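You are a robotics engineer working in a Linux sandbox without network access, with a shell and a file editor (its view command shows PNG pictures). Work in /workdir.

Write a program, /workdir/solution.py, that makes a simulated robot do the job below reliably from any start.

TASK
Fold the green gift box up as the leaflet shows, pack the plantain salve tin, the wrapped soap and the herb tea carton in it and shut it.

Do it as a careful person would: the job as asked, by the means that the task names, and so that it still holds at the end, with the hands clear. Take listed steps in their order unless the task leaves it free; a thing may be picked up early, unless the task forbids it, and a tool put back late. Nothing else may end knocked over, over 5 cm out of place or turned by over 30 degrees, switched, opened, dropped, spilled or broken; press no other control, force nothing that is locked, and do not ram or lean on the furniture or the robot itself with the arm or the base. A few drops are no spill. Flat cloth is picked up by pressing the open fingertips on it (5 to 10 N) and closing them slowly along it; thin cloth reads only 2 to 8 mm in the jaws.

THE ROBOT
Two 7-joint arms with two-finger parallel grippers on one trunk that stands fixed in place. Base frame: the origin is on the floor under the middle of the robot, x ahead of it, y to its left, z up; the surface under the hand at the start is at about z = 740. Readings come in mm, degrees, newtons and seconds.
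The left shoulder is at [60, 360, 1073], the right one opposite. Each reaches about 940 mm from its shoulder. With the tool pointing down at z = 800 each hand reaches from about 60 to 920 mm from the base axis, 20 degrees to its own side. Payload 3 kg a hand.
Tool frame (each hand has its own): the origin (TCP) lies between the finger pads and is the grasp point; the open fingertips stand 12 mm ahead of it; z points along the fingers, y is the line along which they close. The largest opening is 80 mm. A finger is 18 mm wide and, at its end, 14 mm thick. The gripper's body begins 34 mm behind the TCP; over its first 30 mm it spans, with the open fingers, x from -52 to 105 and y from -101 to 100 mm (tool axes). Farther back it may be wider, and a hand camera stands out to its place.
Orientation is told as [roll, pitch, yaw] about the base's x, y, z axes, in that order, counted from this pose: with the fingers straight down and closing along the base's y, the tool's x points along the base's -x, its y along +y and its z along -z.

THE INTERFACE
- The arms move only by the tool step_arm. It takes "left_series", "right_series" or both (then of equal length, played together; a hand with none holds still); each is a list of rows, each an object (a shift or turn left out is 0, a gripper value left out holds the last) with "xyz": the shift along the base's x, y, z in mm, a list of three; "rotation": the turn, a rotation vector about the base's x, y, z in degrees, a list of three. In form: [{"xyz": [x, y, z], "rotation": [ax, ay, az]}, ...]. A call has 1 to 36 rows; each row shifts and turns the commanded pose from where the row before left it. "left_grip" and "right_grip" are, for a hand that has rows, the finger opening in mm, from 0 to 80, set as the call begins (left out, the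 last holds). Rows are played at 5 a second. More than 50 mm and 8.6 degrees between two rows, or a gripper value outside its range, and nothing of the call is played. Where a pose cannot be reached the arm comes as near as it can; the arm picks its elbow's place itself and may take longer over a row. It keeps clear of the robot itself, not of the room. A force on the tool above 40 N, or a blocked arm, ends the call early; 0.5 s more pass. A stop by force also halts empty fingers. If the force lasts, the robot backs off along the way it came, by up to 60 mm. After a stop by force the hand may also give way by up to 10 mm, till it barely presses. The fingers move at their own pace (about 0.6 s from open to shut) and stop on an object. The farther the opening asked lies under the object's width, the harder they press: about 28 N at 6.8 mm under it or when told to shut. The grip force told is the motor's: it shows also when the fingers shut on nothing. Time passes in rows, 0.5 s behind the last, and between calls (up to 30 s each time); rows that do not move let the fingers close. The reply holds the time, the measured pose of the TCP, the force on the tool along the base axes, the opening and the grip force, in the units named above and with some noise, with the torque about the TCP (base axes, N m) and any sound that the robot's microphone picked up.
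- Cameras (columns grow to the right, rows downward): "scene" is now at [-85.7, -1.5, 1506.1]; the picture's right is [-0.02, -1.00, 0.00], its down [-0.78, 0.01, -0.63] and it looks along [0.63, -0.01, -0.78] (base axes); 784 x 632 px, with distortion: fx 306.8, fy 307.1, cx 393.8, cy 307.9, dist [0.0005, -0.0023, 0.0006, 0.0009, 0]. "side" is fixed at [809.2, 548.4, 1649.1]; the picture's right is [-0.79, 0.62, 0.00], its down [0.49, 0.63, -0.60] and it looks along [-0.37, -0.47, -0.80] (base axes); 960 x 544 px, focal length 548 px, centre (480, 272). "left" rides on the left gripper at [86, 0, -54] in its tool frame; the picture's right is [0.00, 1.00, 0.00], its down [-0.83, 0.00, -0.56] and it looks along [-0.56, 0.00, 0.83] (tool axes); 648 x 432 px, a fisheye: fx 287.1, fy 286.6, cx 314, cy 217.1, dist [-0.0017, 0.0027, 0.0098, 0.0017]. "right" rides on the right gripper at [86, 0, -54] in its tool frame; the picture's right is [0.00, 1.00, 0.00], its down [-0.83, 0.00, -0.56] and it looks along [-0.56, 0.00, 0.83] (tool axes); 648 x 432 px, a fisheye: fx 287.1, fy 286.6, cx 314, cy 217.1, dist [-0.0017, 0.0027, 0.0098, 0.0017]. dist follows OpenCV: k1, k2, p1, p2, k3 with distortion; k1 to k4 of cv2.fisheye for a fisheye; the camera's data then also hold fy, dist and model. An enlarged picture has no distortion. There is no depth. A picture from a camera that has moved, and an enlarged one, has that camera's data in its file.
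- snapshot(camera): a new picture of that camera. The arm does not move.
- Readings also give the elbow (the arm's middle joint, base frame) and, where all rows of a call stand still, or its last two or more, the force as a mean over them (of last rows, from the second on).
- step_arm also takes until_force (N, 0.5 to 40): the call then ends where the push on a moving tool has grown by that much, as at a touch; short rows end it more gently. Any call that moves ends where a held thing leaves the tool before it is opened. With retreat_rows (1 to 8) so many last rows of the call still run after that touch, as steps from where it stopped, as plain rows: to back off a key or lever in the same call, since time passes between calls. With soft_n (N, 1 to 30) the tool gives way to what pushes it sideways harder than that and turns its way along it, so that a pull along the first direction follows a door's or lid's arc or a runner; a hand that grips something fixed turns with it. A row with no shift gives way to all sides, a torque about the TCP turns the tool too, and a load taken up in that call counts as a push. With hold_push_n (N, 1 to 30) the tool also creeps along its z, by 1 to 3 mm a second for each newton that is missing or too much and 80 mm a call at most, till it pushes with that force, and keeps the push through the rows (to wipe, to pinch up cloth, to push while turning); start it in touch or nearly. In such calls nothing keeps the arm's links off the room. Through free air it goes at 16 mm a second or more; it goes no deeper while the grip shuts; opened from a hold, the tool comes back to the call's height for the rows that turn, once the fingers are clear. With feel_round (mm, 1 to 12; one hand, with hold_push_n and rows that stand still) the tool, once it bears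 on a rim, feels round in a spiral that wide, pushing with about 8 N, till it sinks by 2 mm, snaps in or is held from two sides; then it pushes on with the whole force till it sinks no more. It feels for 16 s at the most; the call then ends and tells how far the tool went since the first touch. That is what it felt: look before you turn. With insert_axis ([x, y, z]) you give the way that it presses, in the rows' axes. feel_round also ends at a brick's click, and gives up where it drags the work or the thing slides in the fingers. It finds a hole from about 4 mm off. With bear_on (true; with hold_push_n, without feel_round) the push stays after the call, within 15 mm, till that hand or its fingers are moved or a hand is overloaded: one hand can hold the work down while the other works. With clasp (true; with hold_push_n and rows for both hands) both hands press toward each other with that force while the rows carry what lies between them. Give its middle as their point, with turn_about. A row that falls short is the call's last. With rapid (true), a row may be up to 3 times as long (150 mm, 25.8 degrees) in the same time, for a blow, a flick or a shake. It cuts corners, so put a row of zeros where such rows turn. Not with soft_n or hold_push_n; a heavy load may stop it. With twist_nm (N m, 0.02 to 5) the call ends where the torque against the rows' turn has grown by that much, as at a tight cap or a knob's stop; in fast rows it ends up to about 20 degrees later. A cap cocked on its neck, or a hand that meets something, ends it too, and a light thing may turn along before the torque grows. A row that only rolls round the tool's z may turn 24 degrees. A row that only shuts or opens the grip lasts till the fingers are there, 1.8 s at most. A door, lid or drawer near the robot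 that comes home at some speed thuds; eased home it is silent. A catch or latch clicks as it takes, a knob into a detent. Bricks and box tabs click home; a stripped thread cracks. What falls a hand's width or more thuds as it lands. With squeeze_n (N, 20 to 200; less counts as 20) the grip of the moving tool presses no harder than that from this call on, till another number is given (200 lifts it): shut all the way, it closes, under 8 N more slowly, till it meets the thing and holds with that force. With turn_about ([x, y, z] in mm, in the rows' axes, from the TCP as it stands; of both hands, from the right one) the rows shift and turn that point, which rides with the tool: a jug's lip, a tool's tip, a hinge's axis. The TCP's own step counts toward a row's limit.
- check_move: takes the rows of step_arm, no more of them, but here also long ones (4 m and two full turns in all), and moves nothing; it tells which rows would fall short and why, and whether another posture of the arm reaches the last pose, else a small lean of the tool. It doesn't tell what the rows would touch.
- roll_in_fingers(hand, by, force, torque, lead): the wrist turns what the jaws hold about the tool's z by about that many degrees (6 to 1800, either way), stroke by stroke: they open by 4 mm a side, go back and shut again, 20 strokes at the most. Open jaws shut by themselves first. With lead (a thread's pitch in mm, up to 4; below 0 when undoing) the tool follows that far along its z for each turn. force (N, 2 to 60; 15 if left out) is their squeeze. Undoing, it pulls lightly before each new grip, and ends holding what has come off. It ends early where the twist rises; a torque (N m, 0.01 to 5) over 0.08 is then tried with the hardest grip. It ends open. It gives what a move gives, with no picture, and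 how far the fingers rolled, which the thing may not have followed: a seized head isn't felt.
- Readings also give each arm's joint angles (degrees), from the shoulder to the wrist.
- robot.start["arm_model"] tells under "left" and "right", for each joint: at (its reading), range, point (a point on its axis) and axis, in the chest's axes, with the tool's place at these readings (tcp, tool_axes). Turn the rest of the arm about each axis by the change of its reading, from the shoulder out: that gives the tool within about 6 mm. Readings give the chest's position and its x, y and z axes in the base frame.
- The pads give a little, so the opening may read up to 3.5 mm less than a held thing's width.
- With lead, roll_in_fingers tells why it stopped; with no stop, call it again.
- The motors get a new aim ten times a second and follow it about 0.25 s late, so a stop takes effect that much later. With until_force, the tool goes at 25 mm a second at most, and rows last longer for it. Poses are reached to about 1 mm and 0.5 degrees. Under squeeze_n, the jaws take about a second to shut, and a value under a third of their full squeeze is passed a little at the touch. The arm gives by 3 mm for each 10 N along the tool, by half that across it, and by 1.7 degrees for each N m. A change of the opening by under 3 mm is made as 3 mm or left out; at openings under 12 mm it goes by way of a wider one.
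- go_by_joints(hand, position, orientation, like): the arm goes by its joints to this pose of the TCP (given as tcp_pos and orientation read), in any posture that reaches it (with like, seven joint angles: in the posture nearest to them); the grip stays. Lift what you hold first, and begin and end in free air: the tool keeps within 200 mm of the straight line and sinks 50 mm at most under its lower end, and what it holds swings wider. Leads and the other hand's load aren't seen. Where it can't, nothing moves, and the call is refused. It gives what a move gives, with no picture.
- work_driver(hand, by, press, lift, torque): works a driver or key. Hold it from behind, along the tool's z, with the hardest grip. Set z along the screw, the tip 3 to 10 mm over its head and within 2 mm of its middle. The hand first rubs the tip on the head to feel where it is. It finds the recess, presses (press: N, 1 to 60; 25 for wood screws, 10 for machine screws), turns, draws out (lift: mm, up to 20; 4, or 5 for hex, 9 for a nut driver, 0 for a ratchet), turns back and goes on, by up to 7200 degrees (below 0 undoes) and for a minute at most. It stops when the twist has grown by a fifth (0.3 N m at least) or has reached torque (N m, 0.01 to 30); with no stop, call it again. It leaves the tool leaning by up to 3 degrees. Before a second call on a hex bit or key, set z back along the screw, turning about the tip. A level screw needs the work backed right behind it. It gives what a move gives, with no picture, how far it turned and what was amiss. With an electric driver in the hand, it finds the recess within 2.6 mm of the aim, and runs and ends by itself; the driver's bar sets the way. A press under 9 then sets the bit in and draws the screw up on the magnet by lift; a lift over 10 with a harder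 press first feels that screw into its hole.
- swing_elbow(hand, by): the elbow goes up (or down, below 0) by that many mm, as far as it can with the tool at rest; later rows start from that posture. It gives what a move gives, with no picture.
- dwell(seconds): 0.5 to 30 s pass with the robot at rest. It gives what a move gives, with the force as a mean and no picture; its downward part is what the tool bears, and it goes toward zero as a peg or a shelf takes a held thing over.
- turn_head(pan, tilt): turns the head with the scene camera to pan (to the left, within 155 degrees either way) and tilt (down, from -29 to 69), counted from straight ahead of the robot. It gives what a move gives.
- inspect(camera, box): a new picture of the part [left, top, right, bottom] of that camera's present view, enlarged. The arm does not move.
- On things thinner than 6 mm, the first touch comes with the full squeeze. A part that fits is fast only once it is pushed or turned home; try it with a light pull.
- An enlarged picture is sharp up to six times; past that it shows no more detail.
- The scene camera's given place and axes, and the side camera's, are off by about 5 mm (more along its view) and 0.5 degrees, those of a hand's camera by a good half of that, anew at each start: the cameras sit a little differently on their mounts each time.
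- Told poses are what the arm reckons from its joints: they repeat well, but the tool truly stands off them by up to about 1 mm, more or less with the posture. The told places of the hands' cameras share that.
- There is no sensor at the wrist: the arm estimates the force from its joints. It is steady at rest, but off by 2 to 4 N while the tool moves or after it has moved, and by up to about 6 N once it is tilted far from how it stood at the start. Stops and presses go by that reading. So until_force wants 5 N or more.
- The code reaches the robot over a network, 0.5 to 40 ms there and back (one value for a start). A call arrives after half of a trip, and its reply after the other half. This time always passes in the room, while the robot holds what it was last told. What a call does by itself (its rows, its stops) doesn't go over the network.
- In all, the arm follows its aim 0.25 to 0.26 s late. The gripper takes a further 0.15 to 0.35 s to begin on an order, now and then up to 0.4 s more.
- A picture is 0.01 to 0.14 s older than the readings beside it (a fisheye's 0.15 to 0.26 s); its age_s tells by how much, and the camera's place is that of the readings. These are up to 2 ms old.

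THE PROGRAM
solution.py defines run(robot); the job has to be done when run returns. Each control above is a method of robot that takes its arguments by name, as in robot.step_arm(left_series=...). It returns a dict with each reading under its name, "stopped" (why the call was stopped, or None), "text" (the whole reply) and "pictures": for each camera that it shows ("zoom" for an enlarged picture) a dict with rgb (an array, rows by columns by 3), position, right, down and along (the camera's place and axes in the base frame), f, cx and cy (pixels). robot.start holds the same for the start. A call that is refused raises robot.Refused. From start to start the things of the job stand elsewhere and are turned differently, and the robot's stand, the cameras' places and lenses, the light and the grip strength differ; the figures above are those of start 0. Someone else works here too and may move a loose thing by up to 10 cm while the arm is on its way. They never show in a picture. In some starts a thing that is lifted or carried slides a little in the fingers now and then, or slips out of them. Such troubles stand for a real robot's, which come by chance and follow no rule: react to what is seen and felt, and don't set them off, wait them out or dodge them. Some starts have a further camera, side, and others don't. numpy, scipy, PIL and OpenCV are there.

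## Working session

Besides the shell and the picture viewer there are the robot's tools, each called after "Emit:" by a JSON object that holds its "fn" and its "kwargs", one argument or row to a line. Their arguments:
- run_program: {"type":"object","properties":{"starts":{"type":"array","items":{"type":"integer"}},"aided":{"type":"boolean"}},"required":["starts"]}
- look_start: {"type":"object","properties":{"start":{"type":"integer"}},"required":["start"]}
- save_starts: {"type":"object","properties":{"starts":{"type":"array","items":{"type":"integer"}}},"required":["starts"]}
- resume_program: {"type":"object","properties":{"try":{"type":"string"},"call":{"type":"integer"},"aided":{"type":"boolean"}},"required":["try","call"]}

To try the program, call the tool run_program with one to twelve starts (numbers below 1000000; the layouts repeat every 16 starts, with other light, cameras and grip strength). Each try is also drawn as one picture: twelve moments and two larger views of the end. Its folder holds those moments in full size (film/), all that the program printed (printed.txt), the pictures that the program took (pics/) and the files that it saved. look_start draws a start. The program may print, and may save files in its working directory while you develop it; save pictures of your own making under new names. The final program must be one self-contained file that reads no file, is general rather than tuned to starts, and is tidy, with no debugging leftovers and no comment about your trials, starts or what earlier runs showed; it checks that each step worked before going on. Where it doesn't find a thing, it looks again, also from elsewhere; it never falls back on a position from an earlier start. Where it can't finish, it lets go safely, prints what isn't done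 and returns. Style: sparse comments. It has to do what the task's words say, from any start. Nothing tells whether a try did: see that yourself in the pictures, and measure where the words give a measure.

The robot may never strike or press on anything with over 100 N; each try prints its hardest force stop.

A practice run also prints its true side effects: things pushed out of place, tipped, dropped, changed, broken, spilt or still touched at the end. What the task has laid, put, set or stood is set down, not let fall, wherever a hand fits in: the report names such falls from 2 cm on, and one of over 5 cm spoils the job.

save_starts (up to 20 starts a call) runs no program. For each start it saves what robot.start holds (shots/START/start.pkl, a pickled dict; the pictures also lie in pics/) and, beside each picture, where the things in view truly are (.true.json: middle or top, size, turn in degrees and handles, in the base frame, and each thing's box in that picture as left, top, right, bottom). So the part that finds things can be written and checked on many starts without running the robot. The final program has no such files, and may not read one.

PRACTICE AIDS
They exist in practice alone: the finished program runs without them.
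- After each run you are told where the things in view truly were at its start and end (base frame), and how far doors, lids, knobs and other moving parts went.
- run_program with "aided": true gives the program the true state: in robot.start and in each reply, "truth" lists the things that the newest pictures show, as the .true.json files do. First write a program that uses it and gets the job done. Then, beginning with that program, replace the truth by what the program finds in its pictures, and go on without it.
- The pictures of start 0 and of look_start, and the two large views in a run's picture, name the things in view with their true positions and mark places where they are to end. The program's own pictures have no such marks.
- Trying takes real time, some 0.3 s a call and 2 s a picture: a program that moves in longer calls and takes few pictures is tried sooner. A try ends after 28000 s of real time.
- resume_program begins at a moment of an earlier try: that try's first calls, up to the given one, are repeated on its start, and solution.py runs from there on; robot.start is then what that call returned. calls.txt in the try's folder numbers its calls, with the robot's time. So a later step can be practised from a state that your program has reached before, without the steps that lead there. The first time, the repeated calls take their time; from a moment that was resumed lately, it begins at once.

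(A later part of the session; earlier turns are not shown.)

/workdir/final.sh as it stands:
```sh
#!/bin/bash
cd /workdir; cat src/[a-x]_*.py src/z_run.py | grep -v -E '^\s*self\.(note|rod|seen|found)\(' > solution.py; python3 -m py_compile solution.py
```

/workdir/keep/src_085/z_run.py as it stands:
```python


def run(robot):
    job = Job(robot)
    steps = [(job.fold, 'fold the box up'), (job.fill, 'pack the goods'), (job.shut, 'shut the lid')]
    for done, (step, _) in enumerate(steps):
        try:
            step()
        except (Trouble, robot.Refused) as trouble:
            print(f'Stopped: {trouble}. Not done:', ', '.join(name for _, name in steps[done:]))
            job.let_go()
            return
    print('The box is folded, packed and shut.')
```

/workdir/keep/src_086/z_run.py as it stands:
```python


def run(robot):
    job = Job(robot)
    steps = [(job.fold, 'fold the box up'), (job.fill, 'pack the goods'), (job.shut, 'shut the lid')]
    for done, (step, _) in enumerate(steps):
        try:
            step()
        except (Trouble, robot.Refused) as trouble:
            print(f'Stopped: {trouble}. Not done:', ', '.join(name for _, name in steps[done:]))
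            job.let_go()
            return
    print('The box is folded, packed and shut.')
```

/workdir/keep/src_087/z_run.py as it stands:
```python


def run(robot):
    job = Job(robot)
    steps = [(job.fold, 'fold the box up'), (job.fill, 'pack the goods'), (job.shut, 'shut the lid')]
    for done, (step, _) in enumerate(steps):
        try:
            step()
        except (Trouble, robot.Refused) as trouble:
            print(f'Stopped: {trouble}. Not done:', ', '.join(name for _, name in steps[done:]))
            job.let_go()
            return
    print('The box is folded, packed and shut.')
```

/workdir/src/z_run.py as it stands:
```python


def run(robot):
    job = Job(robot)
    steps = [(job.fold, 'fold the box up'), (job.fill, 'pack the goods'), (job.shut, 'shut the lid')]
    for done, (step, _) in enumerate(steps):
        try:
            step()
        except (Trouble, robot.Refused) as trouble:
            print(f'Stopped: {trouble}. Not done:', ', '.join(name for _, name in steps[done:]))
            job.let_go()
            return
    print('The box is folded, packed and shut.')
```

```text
truly, parts that move: green gift box right back ear turns from 90 (shut) to 0 (open) degrees: 0 at the start, -26.2 to 138.8 on the way, 89.5 at the end; green gift box right wall top turns from 90 (shut) to 0 (open) degrees: 0 at the start, -0.1 to 95 on the way, 94.8 at the end; green gift box right inner wall turns from 90 (shut) to 0 (open) degrees: 0 at the start, -0.1 to 110.7 on the way, 84.5 at the end; green gift box right lid wing turns from 90 (shut) to 0 (open) degrees: 0 at the start, 0 to 158.9 on the way, 94.6 at the end; green gift box right outer wall turns from 90 (shut) to 0 (open) degrees: -0 at the start, -0 to 90.4 on the way, 89.5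 at the end; green gift box left inner wall turns from 90 (shut) to 0 (open) degrees: 0 at the start, 0 to 107.7 on the way, 85.5 at the end; green gift box left wall top turns from 90 (shut) to 0 (open) degrees: 0 at the start, 0 to 99.4 on the way, 94.9 at the end; green gift box back wall turns from 90 (shut) to 0 (open) degrees: -0 at the start, -0 to 147.2 on the way, 91.3 at the end

start 66: the program ran to its end; ended at 984 s after 576 calls; force stops 1, the hardest at 40 N; side effects: none; picture: runs/088_start66/film.png
truly, at the start (base frame, mm): green gift box middle [501.0, 62.0, 741.0], turned -70.0 degrees; plantain salve tin middle [428.0, 348.0, 749.0], turned 88.0 degrees; green gift box inside top [505.0, 63.0, 743.0], turned -70.0 degrees; wrapped soap middle [782.0, 353.0, 749.0], turned -129.0 degrees; herb tea carton middle [710.0, -170.0, 749.0], turned 58.0 degrees; green gift box right inner wall middle [564.0, -112.0, 741.0], turned to 0.0 degrees (shut 90.0, open 0.0); green gift box right wall top middle [553.0, -82.0, 741.0], turned to 0.0 degrees (shut 90.0, open 0.0); green gift box right outer wall middle [543.0, -53.0, 741.0], turned to -0.0 degrees (shut 90.0, open 0.0); green gift box right back ear middle [614.0, -17.0, 741.0], turned to 0.0 degrees (shut 90.0, open 0.0); green gift box left inner wall middle [437.0, 236.0, 741.0], turned to 0.0 degrees (shut 90.0, open 0.0); green gift box right lid wing middle [687.0, 21.0, 741.0], turned to 0.0 degrees (shut 90.0, open 0.0); green gift box right front ear middle [465.0, -71.0, 741.0], turned to -0.0 degrees (shut 90.0, open 0.0); green gift box left wall top middle [448.0, 207.0, 741.0], turned to 0.0 degrees (shut 90.0, open 0.0); green gift box left back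 ear middle [537.0, 195.0, 741.0], turned to 0.0 degrees (shut 90.0, open 0.0); green gift box left lid wing middle [617.0, 214.0, 741.0], turned to 0.0 degrees (shut 90.0, open 0.0); gift box leaflet middle [889.0, 34.0, 873.0], turned -92.0 degrees
truly, at the end (base frame, mm): green gift box middle [443.0, 51.0, 742.0], turned -88.0 degrees; plantain salve tin middle [441.0, 49.0, 752.0], turned 87.0 degrees; green gift box inside top [447.0, 51.0, 743.0], turned -88.0 degrees; wrapped soap middle [443.0, 101.0, 752.0], turned 179.0 degrees; herb tea carton middle [448.0, 1.0, 753.0], turned 5.0 degrees; green gift box left wall top middle [440.0, 141.0, 798.0], turned to 94.9 degrees (shut 90.0, open 0.0); green gift box left outer wall middle [440.0, 144.0, 770.0], turned to 89.5 degrees (shut 90.0, open 0.0); green gift box left back ear middle [469.0, 142.0, 768.0], turned to 89.5 degrees (shut 90.0, open 0.0); green gift box left inner wall middle [440.0, 137.0, 770.0], turned to 84.8 degrees (shut 90.0, open 0.0); green gift box left lid wing middle [441.0, 131.0, 776.0], turned to 95.8 degrees (shut 90.0, open 0.0); green gift box left front ear middle [410.0, 140.0, 769.0], turned to 89.4 degrees (shut 90.0, open 0.0); green gift box lid middle [443.0, 51.0, 796.0], turned to 91.3 degrees (shut 90.0, open 0.0); green gift box right wall top middle [445.0, -40.0, 798.0], turned to 93.6 degrees (shut 90.0, open 0.0); green gift box back wall middle [495.0, 52.0, 770.0], turned to 91.3 degrees (shut 90.0, open 0.0); green gift box right outer wall middle [445.0, -43.0, 770.0], turned to 89.5 degrees (shut 90.0, open 0.0); green gift box tuck flap middle [393.0, 49.0, 769.0], turned to 88.3 degrees (shut 90.0, open 0.0)
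truly, parts that move: green gift box right inner wall turns from 90 (shut) to 0 (open) degrees: 0 at the start, -0.1 to 109.8 on the way, 85.6 at the end; green gift box right wall top turns from 90 (shut) to 0 (open) degrees: 0 at the start, -0.2 to 94.9 on the way, 93.6 at the end; green gift box right outer wall turns from 90 (shut) to 0 (open) degrees: -0 at the start, -0 to 90.4 on the way, 89.5 at the end; green gift box right back ear turns from 90 (shut) to 0 (open) degrees: 0 at the start, -27.8 to 137 on the way, 89.5 at the end; green gift box left inner wall turns from 90 (shut) to 0 (open) degrees: 0 at the start, 0 to 106.1 on the way, 84.8 at the end; green gift box right lid wing turns from 90 (shut) to 0 (open) degrees: 0 at the start, 0 to 159.1 on the way, 94.8 at the end; green gift box right front ear turns from 90 (shut) to 0 (open) degrees: -0 at the start, -19.1 to 131.8 on the way, 89.4 at the end; green gift box left wall top turns from 90 (shut) to 0 (open) degrees: 0 at the start, -0.1 to 99.4 on the way, 94.9 at the end

start 67: the program ran to its end; ended at 963 s after 579 calls; force stops 0; side effects: none; picture: runs/088_start67/film.png
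truly, at the start (base frame, mm): green gift box middle [644.0, 37.0, 741.0], turned 161.0 degrees; plantain salve tin middle [717.0, 247.0, 749.0], turned -151.0 degrees; green gift box inside top [643.0, 34.0, 743.0], turned 161.0 degrees; wrapped soap middle [510.0, 221.0, 749.0], turned 127.0 degrees; herb tea carton middle [749.0, -297.0, 749.0], turned 168.0 degrees; green gift box tuck flap middle [567.0, -186.0, 741.0], turned to -0.0 degrees (shut 90.0, open 0.0); green gift box left lid wing middle [688.0, -148.0, 741.0], turned to 0.0 degrees (shut 90.0, open 0.0); green gift box lid middle [592.0, -114.0, 741.0], turned to -0.0 degrees (shut 90.0, open 0.0); green gift box left back ear middle [725.0, -75.0, 741.0], turned to 0.0 degrees (shut 90.0, open 0.0); green gift box back wall middle [618.0, -39.0, 741.0], turned to -0.0 degrees (shut 90.0, open 0.0); green gift box right front ear middle [564.0, 150.0, 741.0], turned to -0.0 degrees (shut 90.0, open 0.0); green gift box right lid wing middle [494.0, -81.0, 741.0], turned to 0.0 degrees (shut 90.0, open 0.0); green gift box front wall middle [671.0, 114.0, 741.0], turned to 0.0 degrees (shut 90.0, open 0.0); green gift box right outer wall middle [529.0, 78.0, 741.0], turned to -0.0 degrees (shut 90.0, open 0.0); green gift box right wall top middle [499.0, 88.0, 741.0], turned to 0.0 degrees (shut 90.0, open 0.0); green gift box right inner wall middle [470.0, 98.0, 741.0], turned to 0.0 degrees (shut 90.0, open 0.0)
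truly, at the end (base frame, mm): green gift box middle [515.0, -1.0, 742.0], turned -91.0 degrees; plantain salve tin middle [512.0, 0.0, 752.0], turned -152.0 degrees; green gift box inside top [519.0, -1.0, 743.0], turned -91.0 degrees; wrapped soap middle [516.0, 50.0, 752.0], turned 177.0 degrees; herb tea carton middle [510.0, -53.0, 753.0], turned -178.0 degrees; green gift box right wall top middle [514.0, -91.0, 798.0], turned to 93.8 degrees (shut 90.0, open 0.0); green gift box left wall top middle [516.0, 89.0, 798.0], turned to 95.0 degrees (shut 90.0, open 0.0); green gift box right outer wall middle [514.0, -95.0, 770.0], turned to 89.5 degrees (shut 90.0, open 0.0); green gift box left outer wall middle [516.0, 93.0, 770.0], turned to 89.6 degrees (shut 90.0, open 0.0); green gift box right front ear middle [484.0, -91.0, 769.0], turned to 89.4 degrees (shut 90.0, open 0.0); green gift box left front ear middle [486.0, 90.0, 769.0], turned to 89.4 degrees (shut 90.0, open 0.0); green gift box right inner wall middle [514.0, -87.0, 770.0], turned to 85.5 degrees (shut 90.0, open 0.0); green gift box right back ear middle [543.0, -92.0, 768.0], turned to 89.5 degrees (shut 90.0, open 0.0); green gift box left inner wall middle [516.0, 86.0, 770.0], turned to 85.3 degrees (shut 90.0, open 0.0); green gift box right lid wing middle [515.0, -81.0, 776.0], turned to 94.7 degrees (shut 90.0, open 0.0); green gift box left back ear middle [545.0, 89.0, 768.0], turned to 89.5 degrees (shut 90.0, open 0.0)
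truly, parts that move: green gift box tuck flap turns from 90 (shut) to 0 (open) degrees: -0 at the start, -0 to 105.3 on the way, 88.2 at the end; green gift box left lid wing turns from 90 (shut) to 0 (open) degrees: 0 at the start, 0 to 162.5 on the way, 96.8 at the end; green gift box lid turns from 90 (shut) to 0 (open) degrees: -0 at the start, -0 to 91.3 on the way, 91.3 at the end; green gift box left back ear turns from 90 (shut) to 0 (open) degrees: 0 at the start, -27.8 to 135.4 on the way, 89.5 at the end; green gift box back wall turns from 90 (shut) to 0 (open) degrees: -0 at the start, -0 to 148 on the way, 91.2 at the end; green gift box right front ear turns from 90 (shut) to 0 (open) degrees: -0 at the start, -12.9 to 134.1 on the way, 89.4 at the end; green gift box right lid wing turns from 90 (shut) to 0 (open) degrees: 0 at the start, 0 to 158.9 on the way, 94.7 at the end; green gift box front wall turns from 90 (shut) to 0 (open) degrees: 0 at the start, 0 to 141 on the way, 89.2 at the end

start 68: the program ran to its end; ended at 1058 s after 609 calls; force stops 2, the hardest at 40 N; side effects: none; picture: runs/088_start68/film.png
truly, at the start (base frame, mm): green gift box middle [524.0, -90.0, 741.0], turned 156.0 degrees; plantain salve tin middle [463.0, 211.0, 749.0], turned -179.0 degrees; green gift box inside top [522.0, -94.0, 743.0], turned 156.0 degrees; wrapped soap middle [519.0, 111.0, 749.0], turned 121.0 degrees; herb tea carton middle [640.0, -494.0, 749.0], turned -4.0 degrees; green gift box left lid wing middle [553.0, -279.0, 741.0], turned to 0.0 degrees (shut 90.0, open 0.0); green gift box left back ear middle [595.0, -209.0, 741.0], turned to 0.0 degrees (shut 90.0, open 0.0); green gift box left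 inner wall middle [693.0, -165.0, 741.0], turned to 0.0 degrees (shut 90.0, open 0.0); green gift box left wall top middle [664.0, -152.0, 741.0], turned to 0.0 degrees (shut 90.0, open 0.0); green gift box left outer wall middle [635.0, -139.0, 741.0], turned to -0.0 degrees (shut 90.0, open 0.0); gift box leaflet middle [899.0, -249.0, 873.0], turned -101.0 degrees; green gift box lid middle [459.0, -237.0, 741.0], turned to -0.0 degrees (shut 90.0, open 0.0); green gift box front wall middle [556.0, -17.0, 741.0], turned to 0.0 degrees (shut 90.0, open 0.0); green gift box back wall middle [491.0, -165.0, 741.0], turned to -0.0 degrees (shut 90.0, open 0.0); green gift box tuck flap middle [429.0, -307.0, 741.0], turned to -0.0 degrees (shut 90.0, open 0.0); green gift box right front ear middle [452.0, 28.0, 741.0], turned to -0.0 degrees (shut 90.0, open 0.0)
truly, at the end (base frame, mm): green gift box middle [440.0, -10.0, 741.0], turned -98.0 degrees; plantain salve tin middle [437.0, -9.0, 752.0], turned 180.0 degrees; green gift box inside top [444.0, -10.0, 743.0], turned -98.0 degrees; wrapped soap middle [448.0, 41.0, 752.0], turned 169.0 degrees; herb tea carton middle [435.0, -59.0, 752.0], turned -6.0 degrees; green gift box right wall top middle [427.0, -99.0, 798.0], turned to 93.8 degrees (shut 90.0, open 0.0); green gift box right back ear middle [455.0, -103.0, 768.0], turned to 89.5 degrees (shut 90.0, open 0.0); green gift box right outer wall middle [426.0, -102.0, 770.0], turned to 89.5 degrees (shut 90.0, open 0.0); green gift box left wall top middle [452.0, 80.0, 798.0], turned to 94.8 degrees (shut 90.0, open 0.0); green gift box right lid wing middle [429.0, -91.0, 775.0], turned to 89.5 degrees (shut 90.0, open 0.0); green gift box right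 inner wall middle [427.0, -95.0, 770.0], turned to 85.5 degrees (shut 90.0, open 0.0); green gift box right front ear middle [397.0, -95.0, 769.0], turned to 89.4 degrees (shut 90.0, open 0.0); green gift box left outer wall middle [453.0, 83.0, 770.0], turned to 89.5 degrees (shut 90.0, open 0.0); green gift box left front ear middle [423.0, 84.0, 769.0], turned to 89.4 degrees (shut 90.0, open 0.0); green gift box left inner wall middle [452.0, 76.0, 770.0], turned to 84.5 degrees (shut 90.0, open 0.0); green gift box left back ear middle [481.0, 75.0, 768.0], turned to 89.5 degrees (shut 90.0, open 0.0)
truly, parts that move: green gift box left lid wing turns from 90 (shut) to 0 (open) degrees: 0 at the start, 0 to 163.7 on the way, 97 at the end; green gift box left back ear turns from 90 (shut) to 0 (open) degrees: 0 at the start, -27.4 to 141.6 on the way, 89.5 at the end; green gift box left inner wall turns from 90 (shut) to 0 (open) degrees: 0 at the start, 0 to 107 on the way, 84.5 at the end; green gift box left wall top turns from 90 (shut) to 0 (open) degrees: 0 at the start, 0 to 99.5 on the way, 94.8 at the end; green gift box left outer wall turns from 90 (shut) to 0 (open) degrees: -0 at the start, -0.2 to 90.4 on the way, 89.5 at the end; green gift box lid turns from 90 (shut) to 0 (open) degrees: -0 at the start, -0 to 91.3 on the way, 91.3 at the end; green gift box front wall turns from 90 (shut) to 0 (open) degrees: 0 at the start, 0 to 139.2 on the way, 89.1 at the end; green gift box back wall turns from 90 (shut) to 0 (open) degrees: -0 at the start, -0 to 147.6 on the way, 91.3 at the end

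start 69: the program ran to its end; ended at 1123 s after 664 calls; force stops 4, the hardest at 64 N; side effects: none; picture: runs/088_start69/film.png
truly, at the start (base frame, mm): green gift box middle [497.0, 36.0, 741.0], turned -107.0 degrees; plantain salve tin middle [661.0, 234.0, 749.0], turned 105.0 degrees; green gift box inside top [501.0, 35.0, 743.0], turned -107.0 degrees; wrapped soap middle [765.0, 247.0, 749.0], turned -108.0 degrees; herb tea carton middle [661.0, -198.0, 749.0], turned 42.0 degrees; green gift box right back ear middle [541.0, -95.0, 741.0], turned to 0.0 degrees (shut 90.0, open 0.0); green gift box right wall top middle [453.0, -111.0, 741.0], turned to 0.0 degrees (shut 90.0, open 0.0); green gift box right outer wall middle [462.0, -80.0, 741.0], turned to -0.0 degrees (shut 90.0, open 0.0); green gift box right inner wall middle [444.0, -141.0, 741.0], turned to 0.0 degrees (shut 90.0, open 0.0); green gift box right lid wing middle [622.0, -109.0, 741.0], turned to 0.0 degrees (shut 90.0, open 0.0); green gift box right front ear middle [389.0, -49.0, 741.0], turned to -0.0 degrees (shut 90.0, open 0.0); green gift box back wall middle [575.0, 13.0, 741.0], turned to -0.0 degrees (shut 90.0, open 0.0); green gift box lid middle [651.0, -10.0, 741.0], turned to -0.0 degrees (shut 90.0, open 0.0); green gift box left inner wall middle [551.0, 214.0, 741.0], turned to 0.0 degrees (shut 90.0, open 0.0); green gift box left wall top middle [542.0, 184.0, 741.0], turned to 0.0 degrees (shut 90.0, open 0.0); green gift box front wall middle [420.0, 60.0, 741.0], turned to -0.0 degrees (shut 90.0, open 0.0)
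truly, at the end (base frame, mm): green gift box middle [440.0, -1.0, 742.0], turned -89.0 degrees; plantain salve tin middle [436.0, -1.0, 752.0], turned 80.0 degrees; green gift box inside top [444.0, 0.0, 743.0], turned -89.0 degrees; wrapped soap middle [442.0, 49.0, 752.0], turned 178.0 degrees; herb tea carton middle [442.0, -53.0, 753.0], turned 3.0 degrees; green gift box right wall top middle [441.0, -91.0, 798.0], turned to 94.9 degrees (shut 90.0, open 0.0); green gift box left wall top middle [439.0, 90.0, 798.0], turned to 94.9 degrees (shut 90.0, open 0.0); green gift box right outer wall middle [441.0, -94.0, 770.0], turned to 89.6 degrees (shut 90.0, open 0.0); green gift box left outer wall middle [439.0, 93.0, 770.0], turned to 89.6 degrees (shut 90.0, open 0.0); green gift box right back ear middle [470.0, -90.0, 768.0], turned to 89.5 degrees (shut 90.0, open 0.0); green gift box left back ear middle [467.0, 90.0, 768.0], turned to 89.5 degrees (shut 90.0, open 0.0); green gift box right inner wall middle [441.0, -87.0, 770.0], turned to 85.2 degrees (shut 90.0, open 0.0); green gift box left inner wall middle [439.0, 86.0, 770.0], turned to 85.3 degrees (shut 90.0, open 0.0); green gift box right front ear middle [411.0, -91.0, 769.0], turned to 89.5 degrees (shut 90.0, open 0.0); green gift box right lid wing middle [441.0, -81.0, 776.0], turned to 95.0 degrees (shut 90.0, open 0.0); green gift box left front ear middle [409.0, 89.0, 769.0], turned to 89.4 degrees (shut 90.0, open 0.0)
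truly, parts that move: green gift box right back ear turns from 90 (shut) to 0 (open) degrees: 0 at the start, -28.1 to 141 on the way, 89.5 at the end; green gift box right wall top turns from 90 (shut) to 0 (open) degrees: 0 at the start, -0.1 to 95.2 on the way, 94.9 at the end; green gift box right outer wall turns from 90 (shut) to 0 (open) degrees: -0 at the start, -0 to 90.4 on the way, 89.6 at the end; green gift box right inner wall turns from 90 (shut) to 0 (open) degrees: 0 at the start, -0.1 to 111.7 on the way, 85.2 at the end; green gift box right lid wing turns from 90 (shut) to 0 (open) degrees: 0 at the start, 0 to 159.5 on the way, 95 at the end; green gift box right front ear turns from 90 (shut) to 0 (open) degrees: -0 at the start, -13.5 to 134.1 on the way, 89.5 at the end; green gift box back wall turns from 90 (shut) to 0 (open) degrees: -0 at the start, -0 to 148.3 on the way, 91.3 at the end; green gift box lid turns from 90 (shut) to 0 (open) degrees: -0 at the start, -0 to 91.3 on the way, 91.3 at the end

start 70: the program ran to its end; ended at 1014 s after 592 calls; force stops 1, the hardest at 40 N; side effects: none; picture: runs/088_start70/film.png
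truly, at the start (base frame, mm): green gift box middle [555.0, -118.0, 741.0], turned -67.0 degrees; plantain salve tin middle [521.0, 139.0, 749.0], turned -34.0 degrees; green gift box inside top [559.0, -116.0, 743.0], turned -67.0 degrees; wrapped soap middle [707.0, 159.0, 749.0], turned 163.0 degrees; herb tea carton middle [736.0, -339.0, 749.0], turned 8.0 degrees; green gift box right front ear middle [526.0, -253.0, 741.0], turned to -0.0 degrees (shut 90.0, open 0.0); green gift box right outer wall middle [603.0, -230.0, 741.0], turned to -0.0 degrees (shut 90.0, open 0.0); green gift box right wall top middle [616.0, -259.0, 741.0], turned to 0.0 degrees (shut 90.0, open 0.0); green gift box right inner wall middle [628.0, -288.0, 741.0], turned to 0.0 degrees (shut 90.0, open 0.0); green gift box front wall middle [481.0, -150.0, 741.0], turned to -0.0 degrees (shut 90.0, open 0.0); green gift box right back ear middle [673.0, -190.0, 741.0], turned to 0.0 degrees (shut 90.0, open 0.0); green gift box left inner wall middle [482.0, 52.0, 741.0], turned to 0.0 degrees (shut 90.0, open 0.0); green gift box left back ear middle [584.0, 17.0, 741.0], turned to 0.0 degrees (shut 90.0, open 0.0); green gift box left lid wing middle [663.0, 40.0, 741.0], turned to 0.0 degrees (shut 90.0, open 0.0); green gift box left wall top middle [495.0, 24.0, 741.0], turned to 0.0 degrees (shut 90.0, open 0.0); green gift box back wall middle [630.0, -86.0, 741.0], turned to -0.0 degrees (shut 90.0, open 0.0)
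truly, at the end (base frame, mm): green gift box middle [502.0, 1.0, 742.0], turned -89.0 degrees; plantain salve tin middle [498.0, -1.0, 752.0], turned -34.0 degrees; green gift box inside top [506.0, 1.0, 743.0], turned -89.0 degrees; wrapped soap middle [501.0, 47.0, 752.0], turned 178.0 degrees; herb tea carton middle [505.0, -48.0, 752.0], turned 4.0 degrees; green gift box left wall top middle [501.0, 91.0, 798.0], turned to 94.9 degrees (shut 90.0, open 0.0); green gift box right wall top middle [503.0, -89.0, 798.0], turned to 93.9 degrees (shut 90.0, open 0.0); green gift box left outer wall middle [501.0, 94.0, 770.0], turned to 89.5 degrees (shut 90.0, open 0.0); green gift box right outer wall middle [504.0, -93.0, 770.0], turned to 89.5 degrees (shut 90.0, open 0.0); green gift box left front ear middle [471.0, 91.0, 769.0], turned to 89.4 degrees (shut 90.0, open 0.0); green gift box right front ear middle [474.0, -90.0, 769.0], turned to 89.4 degrees (shut 90.0, open 0.0); green gift box left inner wall middle [501.0, 87.0, 770.0], turned to 84.4 degrees (shut 90.0, open 0.0); green gift box left back ear middle [530.0, 91.0, 768.0], turned to 89.5 degrees (shut 90.0, open 0.0); green gift box right inner wall middle [503.0, -86.0, 770.0], turned to 85.4 degrees (shut 90.0, open 0.0); green gift box left lid wing middle [502.0, 81.0, 776.0], turned to 95.6 degrees (shut 90.0, open 0.0); green gift box right back ear middle [532.0, -89.0, 768.0], turned to 89.5 degrees (shut 90.0, open 0.0)
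truly, parts that move: green gift box right front ear turns from 90 (shut) to 0 (open) degrees: -0 at the start, -12.3 to 135.3 on the way, 89.4 at the end; green gift box right outer wall turns from 90 (shut) to 0 (open) degrees: -0 at the start, -0 to 90.4 on the way, 89.5 at the end; green gift box right wall top turns from 90 (shut) to 0 (open) degrees: 0 at the start, -0.1 to 95.1 on the way, 93.9 at the end; green gift box right inner wall turns from 90 (shut) to 0 (open) degrees: 0 at the start, -0.1 to 110.6 on the way, 85.4 at the end; green gift box front wall turns from 90 (shut) to 0 (open) degrees: -0 at the start, -0 to 140.6 on the way, 89.1 at the end; green gift box right back ear turns from 90 (shut) to 0 (open) degrees: 0 at the start, -27.8 to 136.1 on the way, 89.5 at the end; green gift box left inner wall turns from 90 (shut) to 0 (open) degrees: 0 at the start, 0 to 107 on the way, 84.4 at the end; green gift box left back ear turns from 90 (shut) to 0 (open) degrees: 0 at the start, -27.8 to 133.5 on the way, 89.5 at the end

start 71: the program ran to its end; ended at 1168 s after 898 calls; force stops 0; side effects: none; picture: runs/088_start71/film.png
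truly, at the start (base frame, mm): green gift box middle [684.0, -72.0, 741.0], turned 135.0 degrees; plantain salve tin middle [877.0, 261.0, 749.0], turned -72.0 degrees; green gift box inside top [681.0, -75.0, 743.0], turned 135.0 degrees; wrapped soap middle [666.0, 176.0, 749.0], turned -130.0 degrees; herb tea carton middle [653.0, -355.0, 749.0], turned -120.0 degrees; green gift box tuck flap middle [518.0, -240.0, 741.0], turned to -0.0 degrees (shut 90.0, open 0.0); green gift box lid middle [571.0, -186.0, 741.0], turned to -0.0 degrees (shut 90.0, open 0.0); green gift box left lid wing middle [644.0, -259.0, 741.0], turned to 0.0 degrees (shut 90.0, open 0.0); green gift box back wall middle [627.0, -130.0, 741.0], turned to -0.0 degrees (shut 90.0, open 0.0); green gift box right lid wing middle [498.0, -114.0, 741.0], turned to 0.0 degrees (shut 90.0, open 0.0); green gift box left back ear middle [708.0, -208.0, 741.0], turned to 0.0 degrees (shut 90.0, open 0.0); green gift box right back ear middle [548.0, -49.0, 741.0], turned to 0.0 degrees (shut 90.0, open 0.0); green gift box right inner wall middle [553.0, 58.0, 741.0], turned to 0.0 degrees (shut 90.0, open 0.0); green gift box right wall top middle [575.0, 36.0, 741.0], turned to 0.0 degrees (shut 90.0, open 0.0); green gift box left outer wall middle [771.0, -158.0, 741.0], turned to -0.0 degrees (shut 90.0, open 0.0); green gift box right outer wall middle [598.0, 14.0, 741.0], turned to -0.0 degrees (shut 90.0, open 0.0)
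truly, at the end (base frame, mm): green gift box middle [684.0, -72.0, 741.0], turned 135.0 degrees; plantain salve tin middle [936.0, 200.0, 749.0], turned -70.0 degrees; green gift box inside top [681.0, -75.0, 743.0], turned 135.0 degrees; wrapped soap middle [687.0, 308.0, 749.0], turned 176.0 degrees; herb tea carton middle [591.0, -386.0, 749.0], turned 175.0 degrees; green gift box tuck flap middle [518.0, -240.0, 741.0], turned to -0.0 degrees (shut 90.0, open 0.0); green gift box left lid wing middle [644.0, -259.0, 741.0], turned to 0.0 degrees (shut 90.0, open 0.0); green gift box lid middle [571.0, -186.0, 741.0], turned to -0.0 degrees (shut 90.0, open 0.0); green gift box right lid wing middle [498.0, -114.0, 741.0], turned to 0.0 degrees (shut 90.0, open 0.0); green gift box left back ear middle [708.0, -208.0, 741.0], turned to 0.0 degrees (shut 90.0, open 0.0); green gift box back wall middle [627.0, -130.0, 741.0], turned to -0.0 degrees (shut 90.0, open 0.0); green gift box right inner wall middle [553.0, 58.0, 741.0], turned to 0.0 degrees (shut 90.0, open 0.0); green gift box right back ear middle [548.0, -49.0, 741.0], turned to 0.0 degrees (shut 90.0, open 0.0)
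truly, parts that move: green gift box tuck flap turns from 90 (shut) to 0 (open) degrees: -0 at the start, -0 to -0 on the way, -0 at the end; green gift box lid turns from 90 (shut) to 0 (open) degrees: -0 at the start, -0 to -0 on the way, -0 at the end; green gift box left lid wing turns from 90 (shut) to 0 (open) degrees: 0 at the start, 0 to 0 on the way, 0 at the end; green gift box back wall turns from 90 (shut) to 0 (open) degrees: -0 at the start, -0 to -0 on the way, -0 at the end; green gift box right lid wing turns from 90 (shut) to 0 (open) degrees: 0 at the start, 0 to 0 on the way, 0 at the end; green gift box left back ear turns from 90 (shut) to 0 (open) degrees: 0 at the start, 0 to 0 on the way, 0 at the end; green gift box right back ear turns from 90 (shut) to 0 (open) degrees: 0 at the start, 0 to 0 on the way, 0 at the end; green gift box right inner wall turns from 90 (shut) to 0 (open) degrees: 0 at the start, 0 to 0 on the way, 0 at the end
front_wall does not leave the card folded ['fold:1342', 'crease:1315']

start 72: the program ran to its end; ended at 995 s after 588 calls; force stops 0; side effects: none; picture: runs/088_start72/film.png
truly, at the start (base frame, mm): green gift box middle [576.0, -23.0, 741.0], turned -99.0 degrees; plantain salve tin middle [526.0, 216.0, 749.0], turned -160.0 degrees; green gift box inside top [580.0, -24.0, 743.0], turned -99.0 degrees; wrapped soap middle [716.0, 296.0, 749.0], turned -158.0 degrees; herb tea carton middle [737.0, -326.0, 749.0], turned 3.0 degrees; green gift box right inner wall middle [546.0, -206.0, 741.0], turned to 0.0 degrees (shut 90.0, open 0.0); green gift box right wall top middle [551.0, -175.0, 741.0], turned to 0.0 degrees (shut 90.0, open 0.0); green gift box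 left front ear middle [516.0, 101.0, 741.0], turned to -0.0 degrees (shut 90.0, open 0.0); green gift box right outer wall middle [556.0, -143.0, 741.0], turned to -0.0 degrees (shut 90.0, open 0.0); green gift box right back ear middle [636.0, -147.0, 741.0], turned to 0.0 degrees (shut 90.0, open 0.0); green gift box left inner wall middle [606.0, 160.0, 741.0], turned to 0.0 degrees (shut 90.0, open 0.0); green gift box left wall top middle [601.0, 129.0, 741.0], turned to 0.0 degrees (shut 90.0, open 0.0); green gift box left outer wall middle [596.0, 97.0, 741.0], turned to -0.0 degrees (shut 90.0, open 0.0); green gift box right front ear middle [479.0, -121.0, 741.0], turned to -0.0 degrees (shut 90.0, open 0.0); green gift box right lid wing middle [718.0, -151.0, 741.0], turned to 0.0 degrees (shut 90.0, open 0.0); green gift box front wall middle [497.0, -10.0, 741.0], turned to -0.0 degrees (shut 90.0, open 0.0)
truly, at the end (base frame, mm): green gift box middle [496.0, -7.0, 742.0], turned -94.0 degrees; plantain salve tin middle [494.0, -5.0, 752.0], turned -162.0 degrees; green gift box inside top [500.0, -7.0, 743.0], turned -94.0 degrees; wrapped soap middle [501.0, 43.0, 752.0], turned 173.0 degrees; herb tea carton middle [495.0, -55.0, 753.0], turned -2.0 degrees; green gift box right wall top middle [489.0, -97.0, 798.0], turned to 94.1 degrees (shut 90.0, open 0.0); green gift box left wall top middle [502.0, 83.0, 798.0], turned to 94.9 degrees (shut 90.0, open 0.0); green gift box right outer wall middle [489.0, -100.0, 770.0], turned to 89.5 degrees (shut 90.0, open 0.0); green gift box right back ear middle [518.0, -99.0, 768.0], turned to 89.5 degrees (shut 90.0, open 0.0); green gift box right front ear middle [460.0, -95.0, 769.0], turned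 to 89.4 degrees (shut 90.0, open 0.0); green gift box right inner wall middle [490.0, -93.0, 770.0], turned to 85.1 degrees (shut 90.0, open 0.0); green gift box right lid wing middle [491.0, -87.0, 776.0], turned to 94.9 degrees (shut 90.0, open 0.0); green gift box left outer wall middle [502.0, 86.0, 770.0], turned to 89.5 degrees (shut 90.0, open 0.0); green gift box left front ear middle [472.0, 85.0, 769.0], turned to 89.4 degrees (shut 90.0, open 0.0); green gift box left inner wall middle [502.0, 79.0, 770.0], turned to 84.7 degrees (shut 90.0, open 0.0); green gift box left lid wing middle [502.0, 73.0, 776.0], turned to 96.0 degrees (shut 90.0, open 0.0)
truly, parts that move: green gift box right inner wall turns from 90 (shut) to 0 (open) degrees: 0 at the start, -0.1 to 109.2 on the way, 85.1 at the end; green gift box right wall top turns from 90 (shut) to 0 (open) degrees: 0 at the start, -0.1 to 95 on the way, 94.1 at the end; green gift box left front ear turns from 90 (shut) to 0 (open) degrees: -0 at the start, -14.3 to 131.5 on the way, 89.4 at the end; green gift box right outer wall turns from 90 (shut) to 0 (open) degrees: -0 at the start, -0.1 to 90.4 on the way, 89.5 at the end; green gift box right back ear turns from 90 (shut) to 0 (open) degrees: 0 at the start, -27.8 to 134.8 on the way, 89.5 at the end; green gift box left inner wall turns from 90 (shut) to 0 (open) degrees: 0 at the start, 0 to 106.8 on the way, 84.7 at the end; green gift box left wall top turns from 90 (shut) to 0 (open) degrees: 0 at the start, 0 to 99.4 on the way, 94.9 at the end; green gift box left outer wall turns from 90 (shut) to 0 (open) degrees: -0 at the start, -0.4 to 90.4 on the way, 89.5 at the end

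start 73: the program ran to its end; ended at 970 s after 566 calls; force stops 0; side effects: none; picture: runs/088_start73/film.png
truly, at the start (base frame, mm): green gift box middle [599.0, 170.0, 741.0], turned -137.0 degrees; plantain salve tin middle [524.0, 409.0, 749.0], turned -115.0 degrees; green gift box inside top [601.0, 167.0, 743.0], turned -137.0 degrees; wrapped soap middle [744.0, 420.0, 749.0], turned 59.0 degrees; herb tea carton middle [588.0, -175.0, 749.0], turned -167.0 degrees; green gift box right lid wing middle [633.0, -18.0, 741.0], turned to 0.0 degrees (shut 90.0, open 0.0); green gift box right back ear middle [570.0, 35.0, 741.0], turned to 0.0 degrees (shut 90.0, open 0.0); green gift box lid middle [708.0, 53.0, 741.0], turned to -0.0 degrees (shut 90.0, open 0.0); green gift box back wall middle [654.0, 111.0, 741.0], turned to -0.0 degrees (shut 90.0, open 0.0); green gift box tuck flap middle [760.0, -3.0, 741.0], turned to -0.0 degrees (shut 90.0, open 0.0); green gift box right outer wall middle [509.0, 87.0, 741.0], turned to -0.0 degrees (shut 90.0, open 0.0); green gift box right wall top middle [486.0, 65.0, 741.0], turned to 0.0 degrees (shut 90.0, open 0.0); green gift box right inner wall middle [463.0, 44.0, 741.0], turned to 0.0 degrees (shut 90.0, open 0.0); green gift box left front ear middle [627.0, 305.0, 741.0], turned to -0.0 degrees (shut 90.0, open 0.0); green gift box left lid wing middle [783.0, 122.0, 741.0], turned to 0.0 degrees (shut 90.0, open 0.0); green gift box left back ear middle [735.0, 189.0, 741.0], turned to 0.0 degrees (shut 90.0, open 0.0)
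truly, at the end (base frame, mm): green gift box middle [535.0, 57.0, 742.0], turned -87.0 degrees; plantain salve tin middle [531.0, 57.0, 752.0], turned -114.0 degrees; green gift box inside top [539.0, 58.0, 743.0], turned -87.0 degrees; wrapped soap middle [534.0, 109.0, 752.0], turned 0.0 degrees; herb tea carton middle [540.0, 9.0, 753.0], turned -174.0 degrees; green gift box left wall top middle [530.0, 147.0, 798.0], turned to 94.8 degrees (shut 90.0, open 0.0); green gift box left outer wall middle [530.0, 151.0, 770.0], turned to 89.5 degrees (shut 90.0, open 0.0); green gift box left front ear middle [500.0, 146.0, 769.0], turned to 89.4 degrees (shut 90.0, open 0.0); green gift box left inner wall middle [530.0, 144.0, 770.0], turned to 84.6 degrees (shut 90.0, open 0.0); green gift box left lid wing middle [531.0, 137.0, 776.0], turned to 95.8 degrees (shut 90.0, open 0.0); green gift box left back ear middle [559.0, 149.0, 768.0], turned to 89.5 degrees (shut 90.0, open 0.0); green gift box lid middle [535.0, 57.0, 796.0], turned to 91.3 degrees (shut 90.0, open 0.0); green gift box front wall middle [482.0, 54.0, 770.0], turned to 89.1 degrees (shut 90.0, open 0.0); green gift box tuck flap middle [485.0, 55.0, 769.0], turned to 88.3 degrees (shut 90.0, open 0.0); green gift box right wall top middle [540.0, -33.0, 798.0], turned to 93.8 degrees (shut 90.0, open 0.0); green gift box back wall middle [586.0, 60.0, 770.0], turned to 91.3 degrees (shut 90.0, open 0.0)
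truly, parts that move: green gift box right lid wing turns from 90 (shut) to 0 (open) degrees: 0 at the start, 0 to 158.5 on the way, 94.4 at the end; green gift box right back ear turns from 90 (shut) to 0 (open) degrees: 0 at the start, -27.8 to 137.3 on the way, 89.5 at the end; green gift box lid turns from 90 (shut) to 0 (open) degrees: -0 at the start, -0.8 to 91.3 on the way, 91.3 at the end; green gift box back wall turns from 90 (shut) to 0 (open) degrees: -0 at the start, -1.4 to 148 on the way, 91.3 at the end; green gift box tuck flap turns from 90 (shut) to 0 (open) degrees: -0 at the start, -0 to 111.6 on the way, 88.3 at the end; green gift box right outer wall turns from 90 (shut) to 0 (open) degrees: -0 at the start, -0.1 to 90.4 on the way, 89.6 at the end; green gift box right wall top turns from 90 (shut) to 0 (open) degrees: 0 at the start, -0.1 to 95 on the way, 93.8 at the end; green gift box right inner wall turns from 90 (shut) to 0 (open) degrees: 0 at the start, -0.1 to 110.6 on the way, 85.4 at the end

start 74: the program ran to its end; ended at 1020 s after 600 calls; force stops 2, the hardest at 47 N; side effects: none; picture: runs/088_start74/film.png
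truly, at the start (base frame, mm): green gift box middle [617.0, 93.0, 741.0], turned 173.0 degrees; plantain salve tin middle [423.0, 277.0, 749.0], turned -139.0 degrees; green gift box inside top [617.0, 89.0, 743.0], turned 173.0 degrees; wrapped soap middle [447.0, 419.0, 749.0], turned -166.0 degrees; herb tea carton middle [547.0, -271.0, 749.0], turned -131.0 degrees; green gift box right front ear middle [516.0, 186.0, 741.0], turned to -0.0 degrees (shut 90.0, open 0.0); green gift box right lid wing middle [495.0, -54.0, 741.0], turned to 0.0 degrees (shut 90.0, open 0.0); green gift box right back ear middle [495.0, 28.0, 741.0], turned to 0.0 degrees (shut 90.0, open 0.0); green gift box right inner wall middle [434.0, 117.0, 741.0], turned to 0.0 degrees (shut 90.0, open 0.0); green gift box right wall top middle [465.0, 113.0, 741.0], turned to 0.0 degrees (shut 90.0, open 0.0); green gift box right outer wall middle [496.0, 109.0, 741.0], turned to -0.0 degrees (shut 90.0, open 0.0); green gift box front wall middle [628.0, 173.0, 741.0], turned to 0.0 degrees (shut 90.0, open 0.0); green gift box lid middle [597.0, -66.0, 741.0], turned to -0.0 degrees (shut 90.0, open 0.0); green gift box tuck flap middle [587.0, -141.0, 741.0], turned to -0.0 degrees (shut 90.0, open 0.0); green gift box back wall middle [607.0, 12.0, 741.0], turned to -0.0 degrees (shut 90.0, open 0.0); green gift box left lid wing middle [699.0, -80.0, 741.0], turned to 0.0 degrees (shut 90.0, open 0.0)
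truly, at the end (base frame, mm): green gift box middle [444.0, -3.0, 742.0], turned -93.0 degrees; plantain salve tin middle [441.0, -3.0, 752.0], turned -142.0 degrees; green gift box inside top [448.0, -3.0, 743.0], turned -93.0 degrees; wrapped soap middle [447.0, 45.0, 752.0], turned 177.0 degrees; herb tea carton middle [441.0, -53.0, 753.0], turned 179.0 degrees; green gift box right wall top middle [440.0, -93.0, 798.0], turned to 94.9 degrees (shut 90.0, open 0.0); green gift box left wall top middle [449.0, 87.0, 798.0], turned to 94.8 degrees (shut 90.0, open 0.0); green gift box right outer wall middle [439.0, -97.0, 770.0], turned to 89.6 degrees (shut 90.0, open 0.0); green gift box right back ear middle [468.0, -95.0, 768.0], turned to 89.5 degrees (shut 90.0, open 0.0); green gift box left outer wall middle [449.0, 90.0, 770.0], turned to 89.5 degrees (shut 90.0, open 0.0); green gift box right inner wall middle [440.0, -90.0, 770.0], turned to 85.2 degrees (shut 90.0, open 0.0); green gift box right lid wing middle [441.0, -83.0, 776.0], turned to 95.4 degrees (shut 90.0, open 0.0); green gift box left back ear middle [478.0, 85.0, 768.0], turned to 89.5 degrees (shut 90.0, open 0.0); green gift box right front ear middle [410.0, -92.0, 769.0], turned to 89.5 degrees (shut 90.0, open 0.0); green gift box left front ear middle [419.0, 88.0, 769.0], turned to 89.4 degrees (shut 90.0, open 0.0); green gift box left inner wall middle [449.0, 83.0, 770.0], turned to 84.5 degrees (shut 90.0, open 0.0)
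truly, parts that move: green gift box right front ear turns from 90 (shut) to 0 (open) degrees: -0 at the start, -17.2 to 135.5 on the way, 89.5 at the end; green gift box right lid wing turns from 90 (shut) to 0 (open) degrees: 0 at the start, 0 to 160.1 on the way, 95.4 at the end; green gift box right back ear turns from 90 (shut) to 0 (open) degrees: 0 at the start, -27.2 to 137.3 on the way, 89.5 at the end; green gift box right inner wall turns from 90 (shut) to 0 (open) degrees: 0 at the start, -0.1 to 111.9 on the way, 85.2 at the end; green gift box right wall top turns from 90 (shut) to 0 (open) degrees: 0 at the start, -0.1 to 95.1 on the way, 94.9 at the end; green gift box right outer wall turns from 90 (shut) to 0 (open) degrees: -0 at the start, -0 to 90.4 on the way, 89.6 at the end; green gift box front wall turns from 90 (shut) to 0 (open) degrees: 0 at the start, 0 to 142.5 on the way, 89.2 at the end; green gift box lid turns from 90 (shut) to 0 (open) degrees: -0 at the start, -0 to 91.3 on the way, 91.3 at the end
```

```bash
cd /workdir && ./final.sh; for n in 63 64 65 66 67 68 69 70 72 73 74; do echo "== $n $(tail -3 runs/088_start$n/log.txt | grep Box | tail -1 | grep -o 'lid=[0-9/]*')"; grep -E '^[a-z_]+:|passed its limit' runs/088_start$n/log.txt | cut -c1-150; done; echo; head -30 runs/088_start71/log.txt | cut -c1-170; grep -E '^[a-z_]+:' runs/088_start71/log.txt | cut -c1-100| sort | uniq -c
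```

```text
== 63 lid=90/91
== 64 lid=88/91
[55.5] ! ['attempt:1294', 'slide_blank:769'] stopped in row 25 (right hand): the force on the tool passed its limit at 40 N (the readin
== 65 lid=90/91
set_aside: a move was cut short: stopped in row 12 (right hand): the held thing left the tool; the commanded pose is now the measured one
[136.0] ! ['attempt:1294', 'slide_blank:768'] stopped in row 3 (left hand): the force on the tool passed its limit at 40 N (the readings
[822.7] ! ['bear_again:270', 'bear:298'] stopped in row 3 (left hand): the force on the tool passed its limit at 40 N (the readings
== 66 lid=90/91
[99.0] ! ['attempt:1294', 'slide_blank:769'] stopped in row 15 (left hand): the force on the tool passed its limit at 40 N (the reading
== 67 lid=90/91
== 68 lid=90/91
[100.3] ! ['attempt:1294', 'slide_blank:769'] stopped in row 23 (right hand): the force on the tool passed its limit at 40 N (the readin
[163.5] ! ['front_wall:1336', 'fold_front:784'] stopped in row 7 (left hand): the force on the tool passed its limit at 40 N (the readings
== 69 lid=90/91
set_aside: a move was cut short: stopped in row 6 (left hand): the held thing left the tool; the commanded pose is now the measured one
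[161.8] ! ['front_wall:1336', 'fold_front:784'] stopped in row 8 (left hand): the force on the tool passed its limit at 40 N (the readings
stow: a move was cut short: stopped in row 16 (right hand): the held thing left the tool; the commanded pose is now the measured one
[751.8] ! ['nudge_at_box:1254', 'nudge:1245'] stopped in row 16 (right hand): the force on the tool passed its limit at 46 N (the readin
[753.7] ! ['nudge_at_box:1254', 'nudge:1248'] stopped in row 3 (right hand): the force on the tool passed its limit at 40 N (the reading
[782.2] ! ['nudge_at_box:1254', 'nudge:1245'] stopped in row 17 (right hand): the force on the tool passed its limit at 64 N (the readin
== 70 lid=90/91
[97.8] ! ['attempt:1294', 'slide_blank:769'] stopped in row 13 (right hand): the force on the tool passed its limit at 40 N (the readin
== 72 lid=90/91
== 73 lid=90/91
set_aside: a move was cut short: stopped in row 1 (left hand): the held thing left the tool; the commanded pose is now the measured one
== 74 lid=90/91
[119.6] ! ['attempt:1294', 'slide_blank:768'] stopped in row 3 (right hand): the force on the tool passed its limit at 40 N (the reading
[895.0] ! ['attempt:1294', 'start_tuck:1046'] stopped in row 21 (left hand): the force on the tool passed its limit at 47 N (the reading

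[12] edge 447.9 -94.5 end 448.5 {'left': array([-1.2, -1.4,  6.2,  0.1,  0.1, -0.2]), 'right': array([-1.3,  3.8,  5.9, -0. , -0.1, -0.3]), 'scene': array([-1.7,  1.6,  1
[19.9] #7 Box(684.4,-72.7,135.0) sh0.94 [ 0.4 -0.7  0. ] front=0 feL=-0 feR=0
  #12 left soap 87.72 [666.8 175.8] [ 0.8 -0.2] 0 0
[31] held soap: l p[ 187.8 -159.4    8.9] e[ 0.  -0.1 -0.1] F[0.2 0.1 0.5] g43.5
[43.5] #13 Box(684.4,-73.0,135.0) sh0.94 [ 0.4 -1.   0. ] front=0 feL=-0 feR=-0
  #18 right carton 75.96 [ 653.1 -354.2] [0.1 0.8] 0 0
[55] held carton: r p[-177.8  224.6    9.5] e[-0.1 -0.2  0.5] F[ 1.1 -0.5  4.6] g39.9
[68.0] #19 Box(684.4,-73.0,135.0) sh0.94 [ 0.4 -1.   0. ] front=0 feL=-0 feR=-0
  #24 left tin 73.69 [919.5 217.3] [-16.5  17.3] 0 0
[74.3] ! ['set_aside:1198', 'pick:1146'] left hand out of reach, approached as far as the arm can: row 1 (row 1: the arm is stretch
set_aside: a move was cut short: out of reach
[87.6] #25 Box(684.4,-73.1,135.0) sh0.94 [ 0.4 -1.1  0. ] front=0 feL=-0 feR=-0
  #28 scene tin 0.54 [935.2 197.5] [-0.8 -2.5] 0 0
  #29 scene tin 0.54 [935.2 197.5] [-0.8 -2.5] 0 0
[91.7] ! ['set_aside:1198', 'pick:1144'] left hand out of reach, approached as far as the arm can: row 12 (row 12: the arm is stret
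set_aside: a move was cut short: out of reach
[105.1] #30 Box(684.4,-73.0,135.0) sh0.94 [ 0.4 -1.   0. ] front=0 feL=-0 feR=0
  #33 scene tin 0.55 [935.2 197.5] [-0.8 -2.5] 0 0
  #34 scene tin 0.54 [935.2 197.5] [-0.8 -2.5] 0 0
[109.1] ! ['set_aside:1198', 'pick:1144'] left hand out of reach, approached as far as the arm can: row 12 (row 12: the arm is stret
set_aside: a move was cut short: out of reach
[121.3] #35 Box(684.4,-73.0,135.0) sh0.94 [ 0.4 -1.   0. ] front=0 feL=-0 feR=0
  #38 scene tin 0.53 [935.2 197.5] [-0.8 -2.5] 0 0
  #39 scene tin 0.54 [935.2 197.5] [-0.8 -2.5] 0 0
[125.4] ! ['set_aside:1198', 'pick:1144'] left hand out of reach, approached as far as the arm can: row 12 (row 12: the arm is stret
set_aside: a move was cut short: out of reach
[137.6] #40 Box(684.4,-73.0,135.0) sh0.94 [ 0.4 -1.   0. ] front=0 feL=-0 feR=-0
  #43 scene tin 0.54 [935.2 197.7] [-0.8 -2.3] 0 0
  #44 scene tin 0.55 [935.2 197.5] [-0.8 -2.5] 0 0
[141.5] ! ['set_aside:1198', 'pick:1144'] left hand out of reach, approached as far as the arm can: row 12 (row 12: the arm is stret
      4 front_wall: the blank does not get to the edge of the table
     62 set_aside: a move was cut short: out of reach
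```

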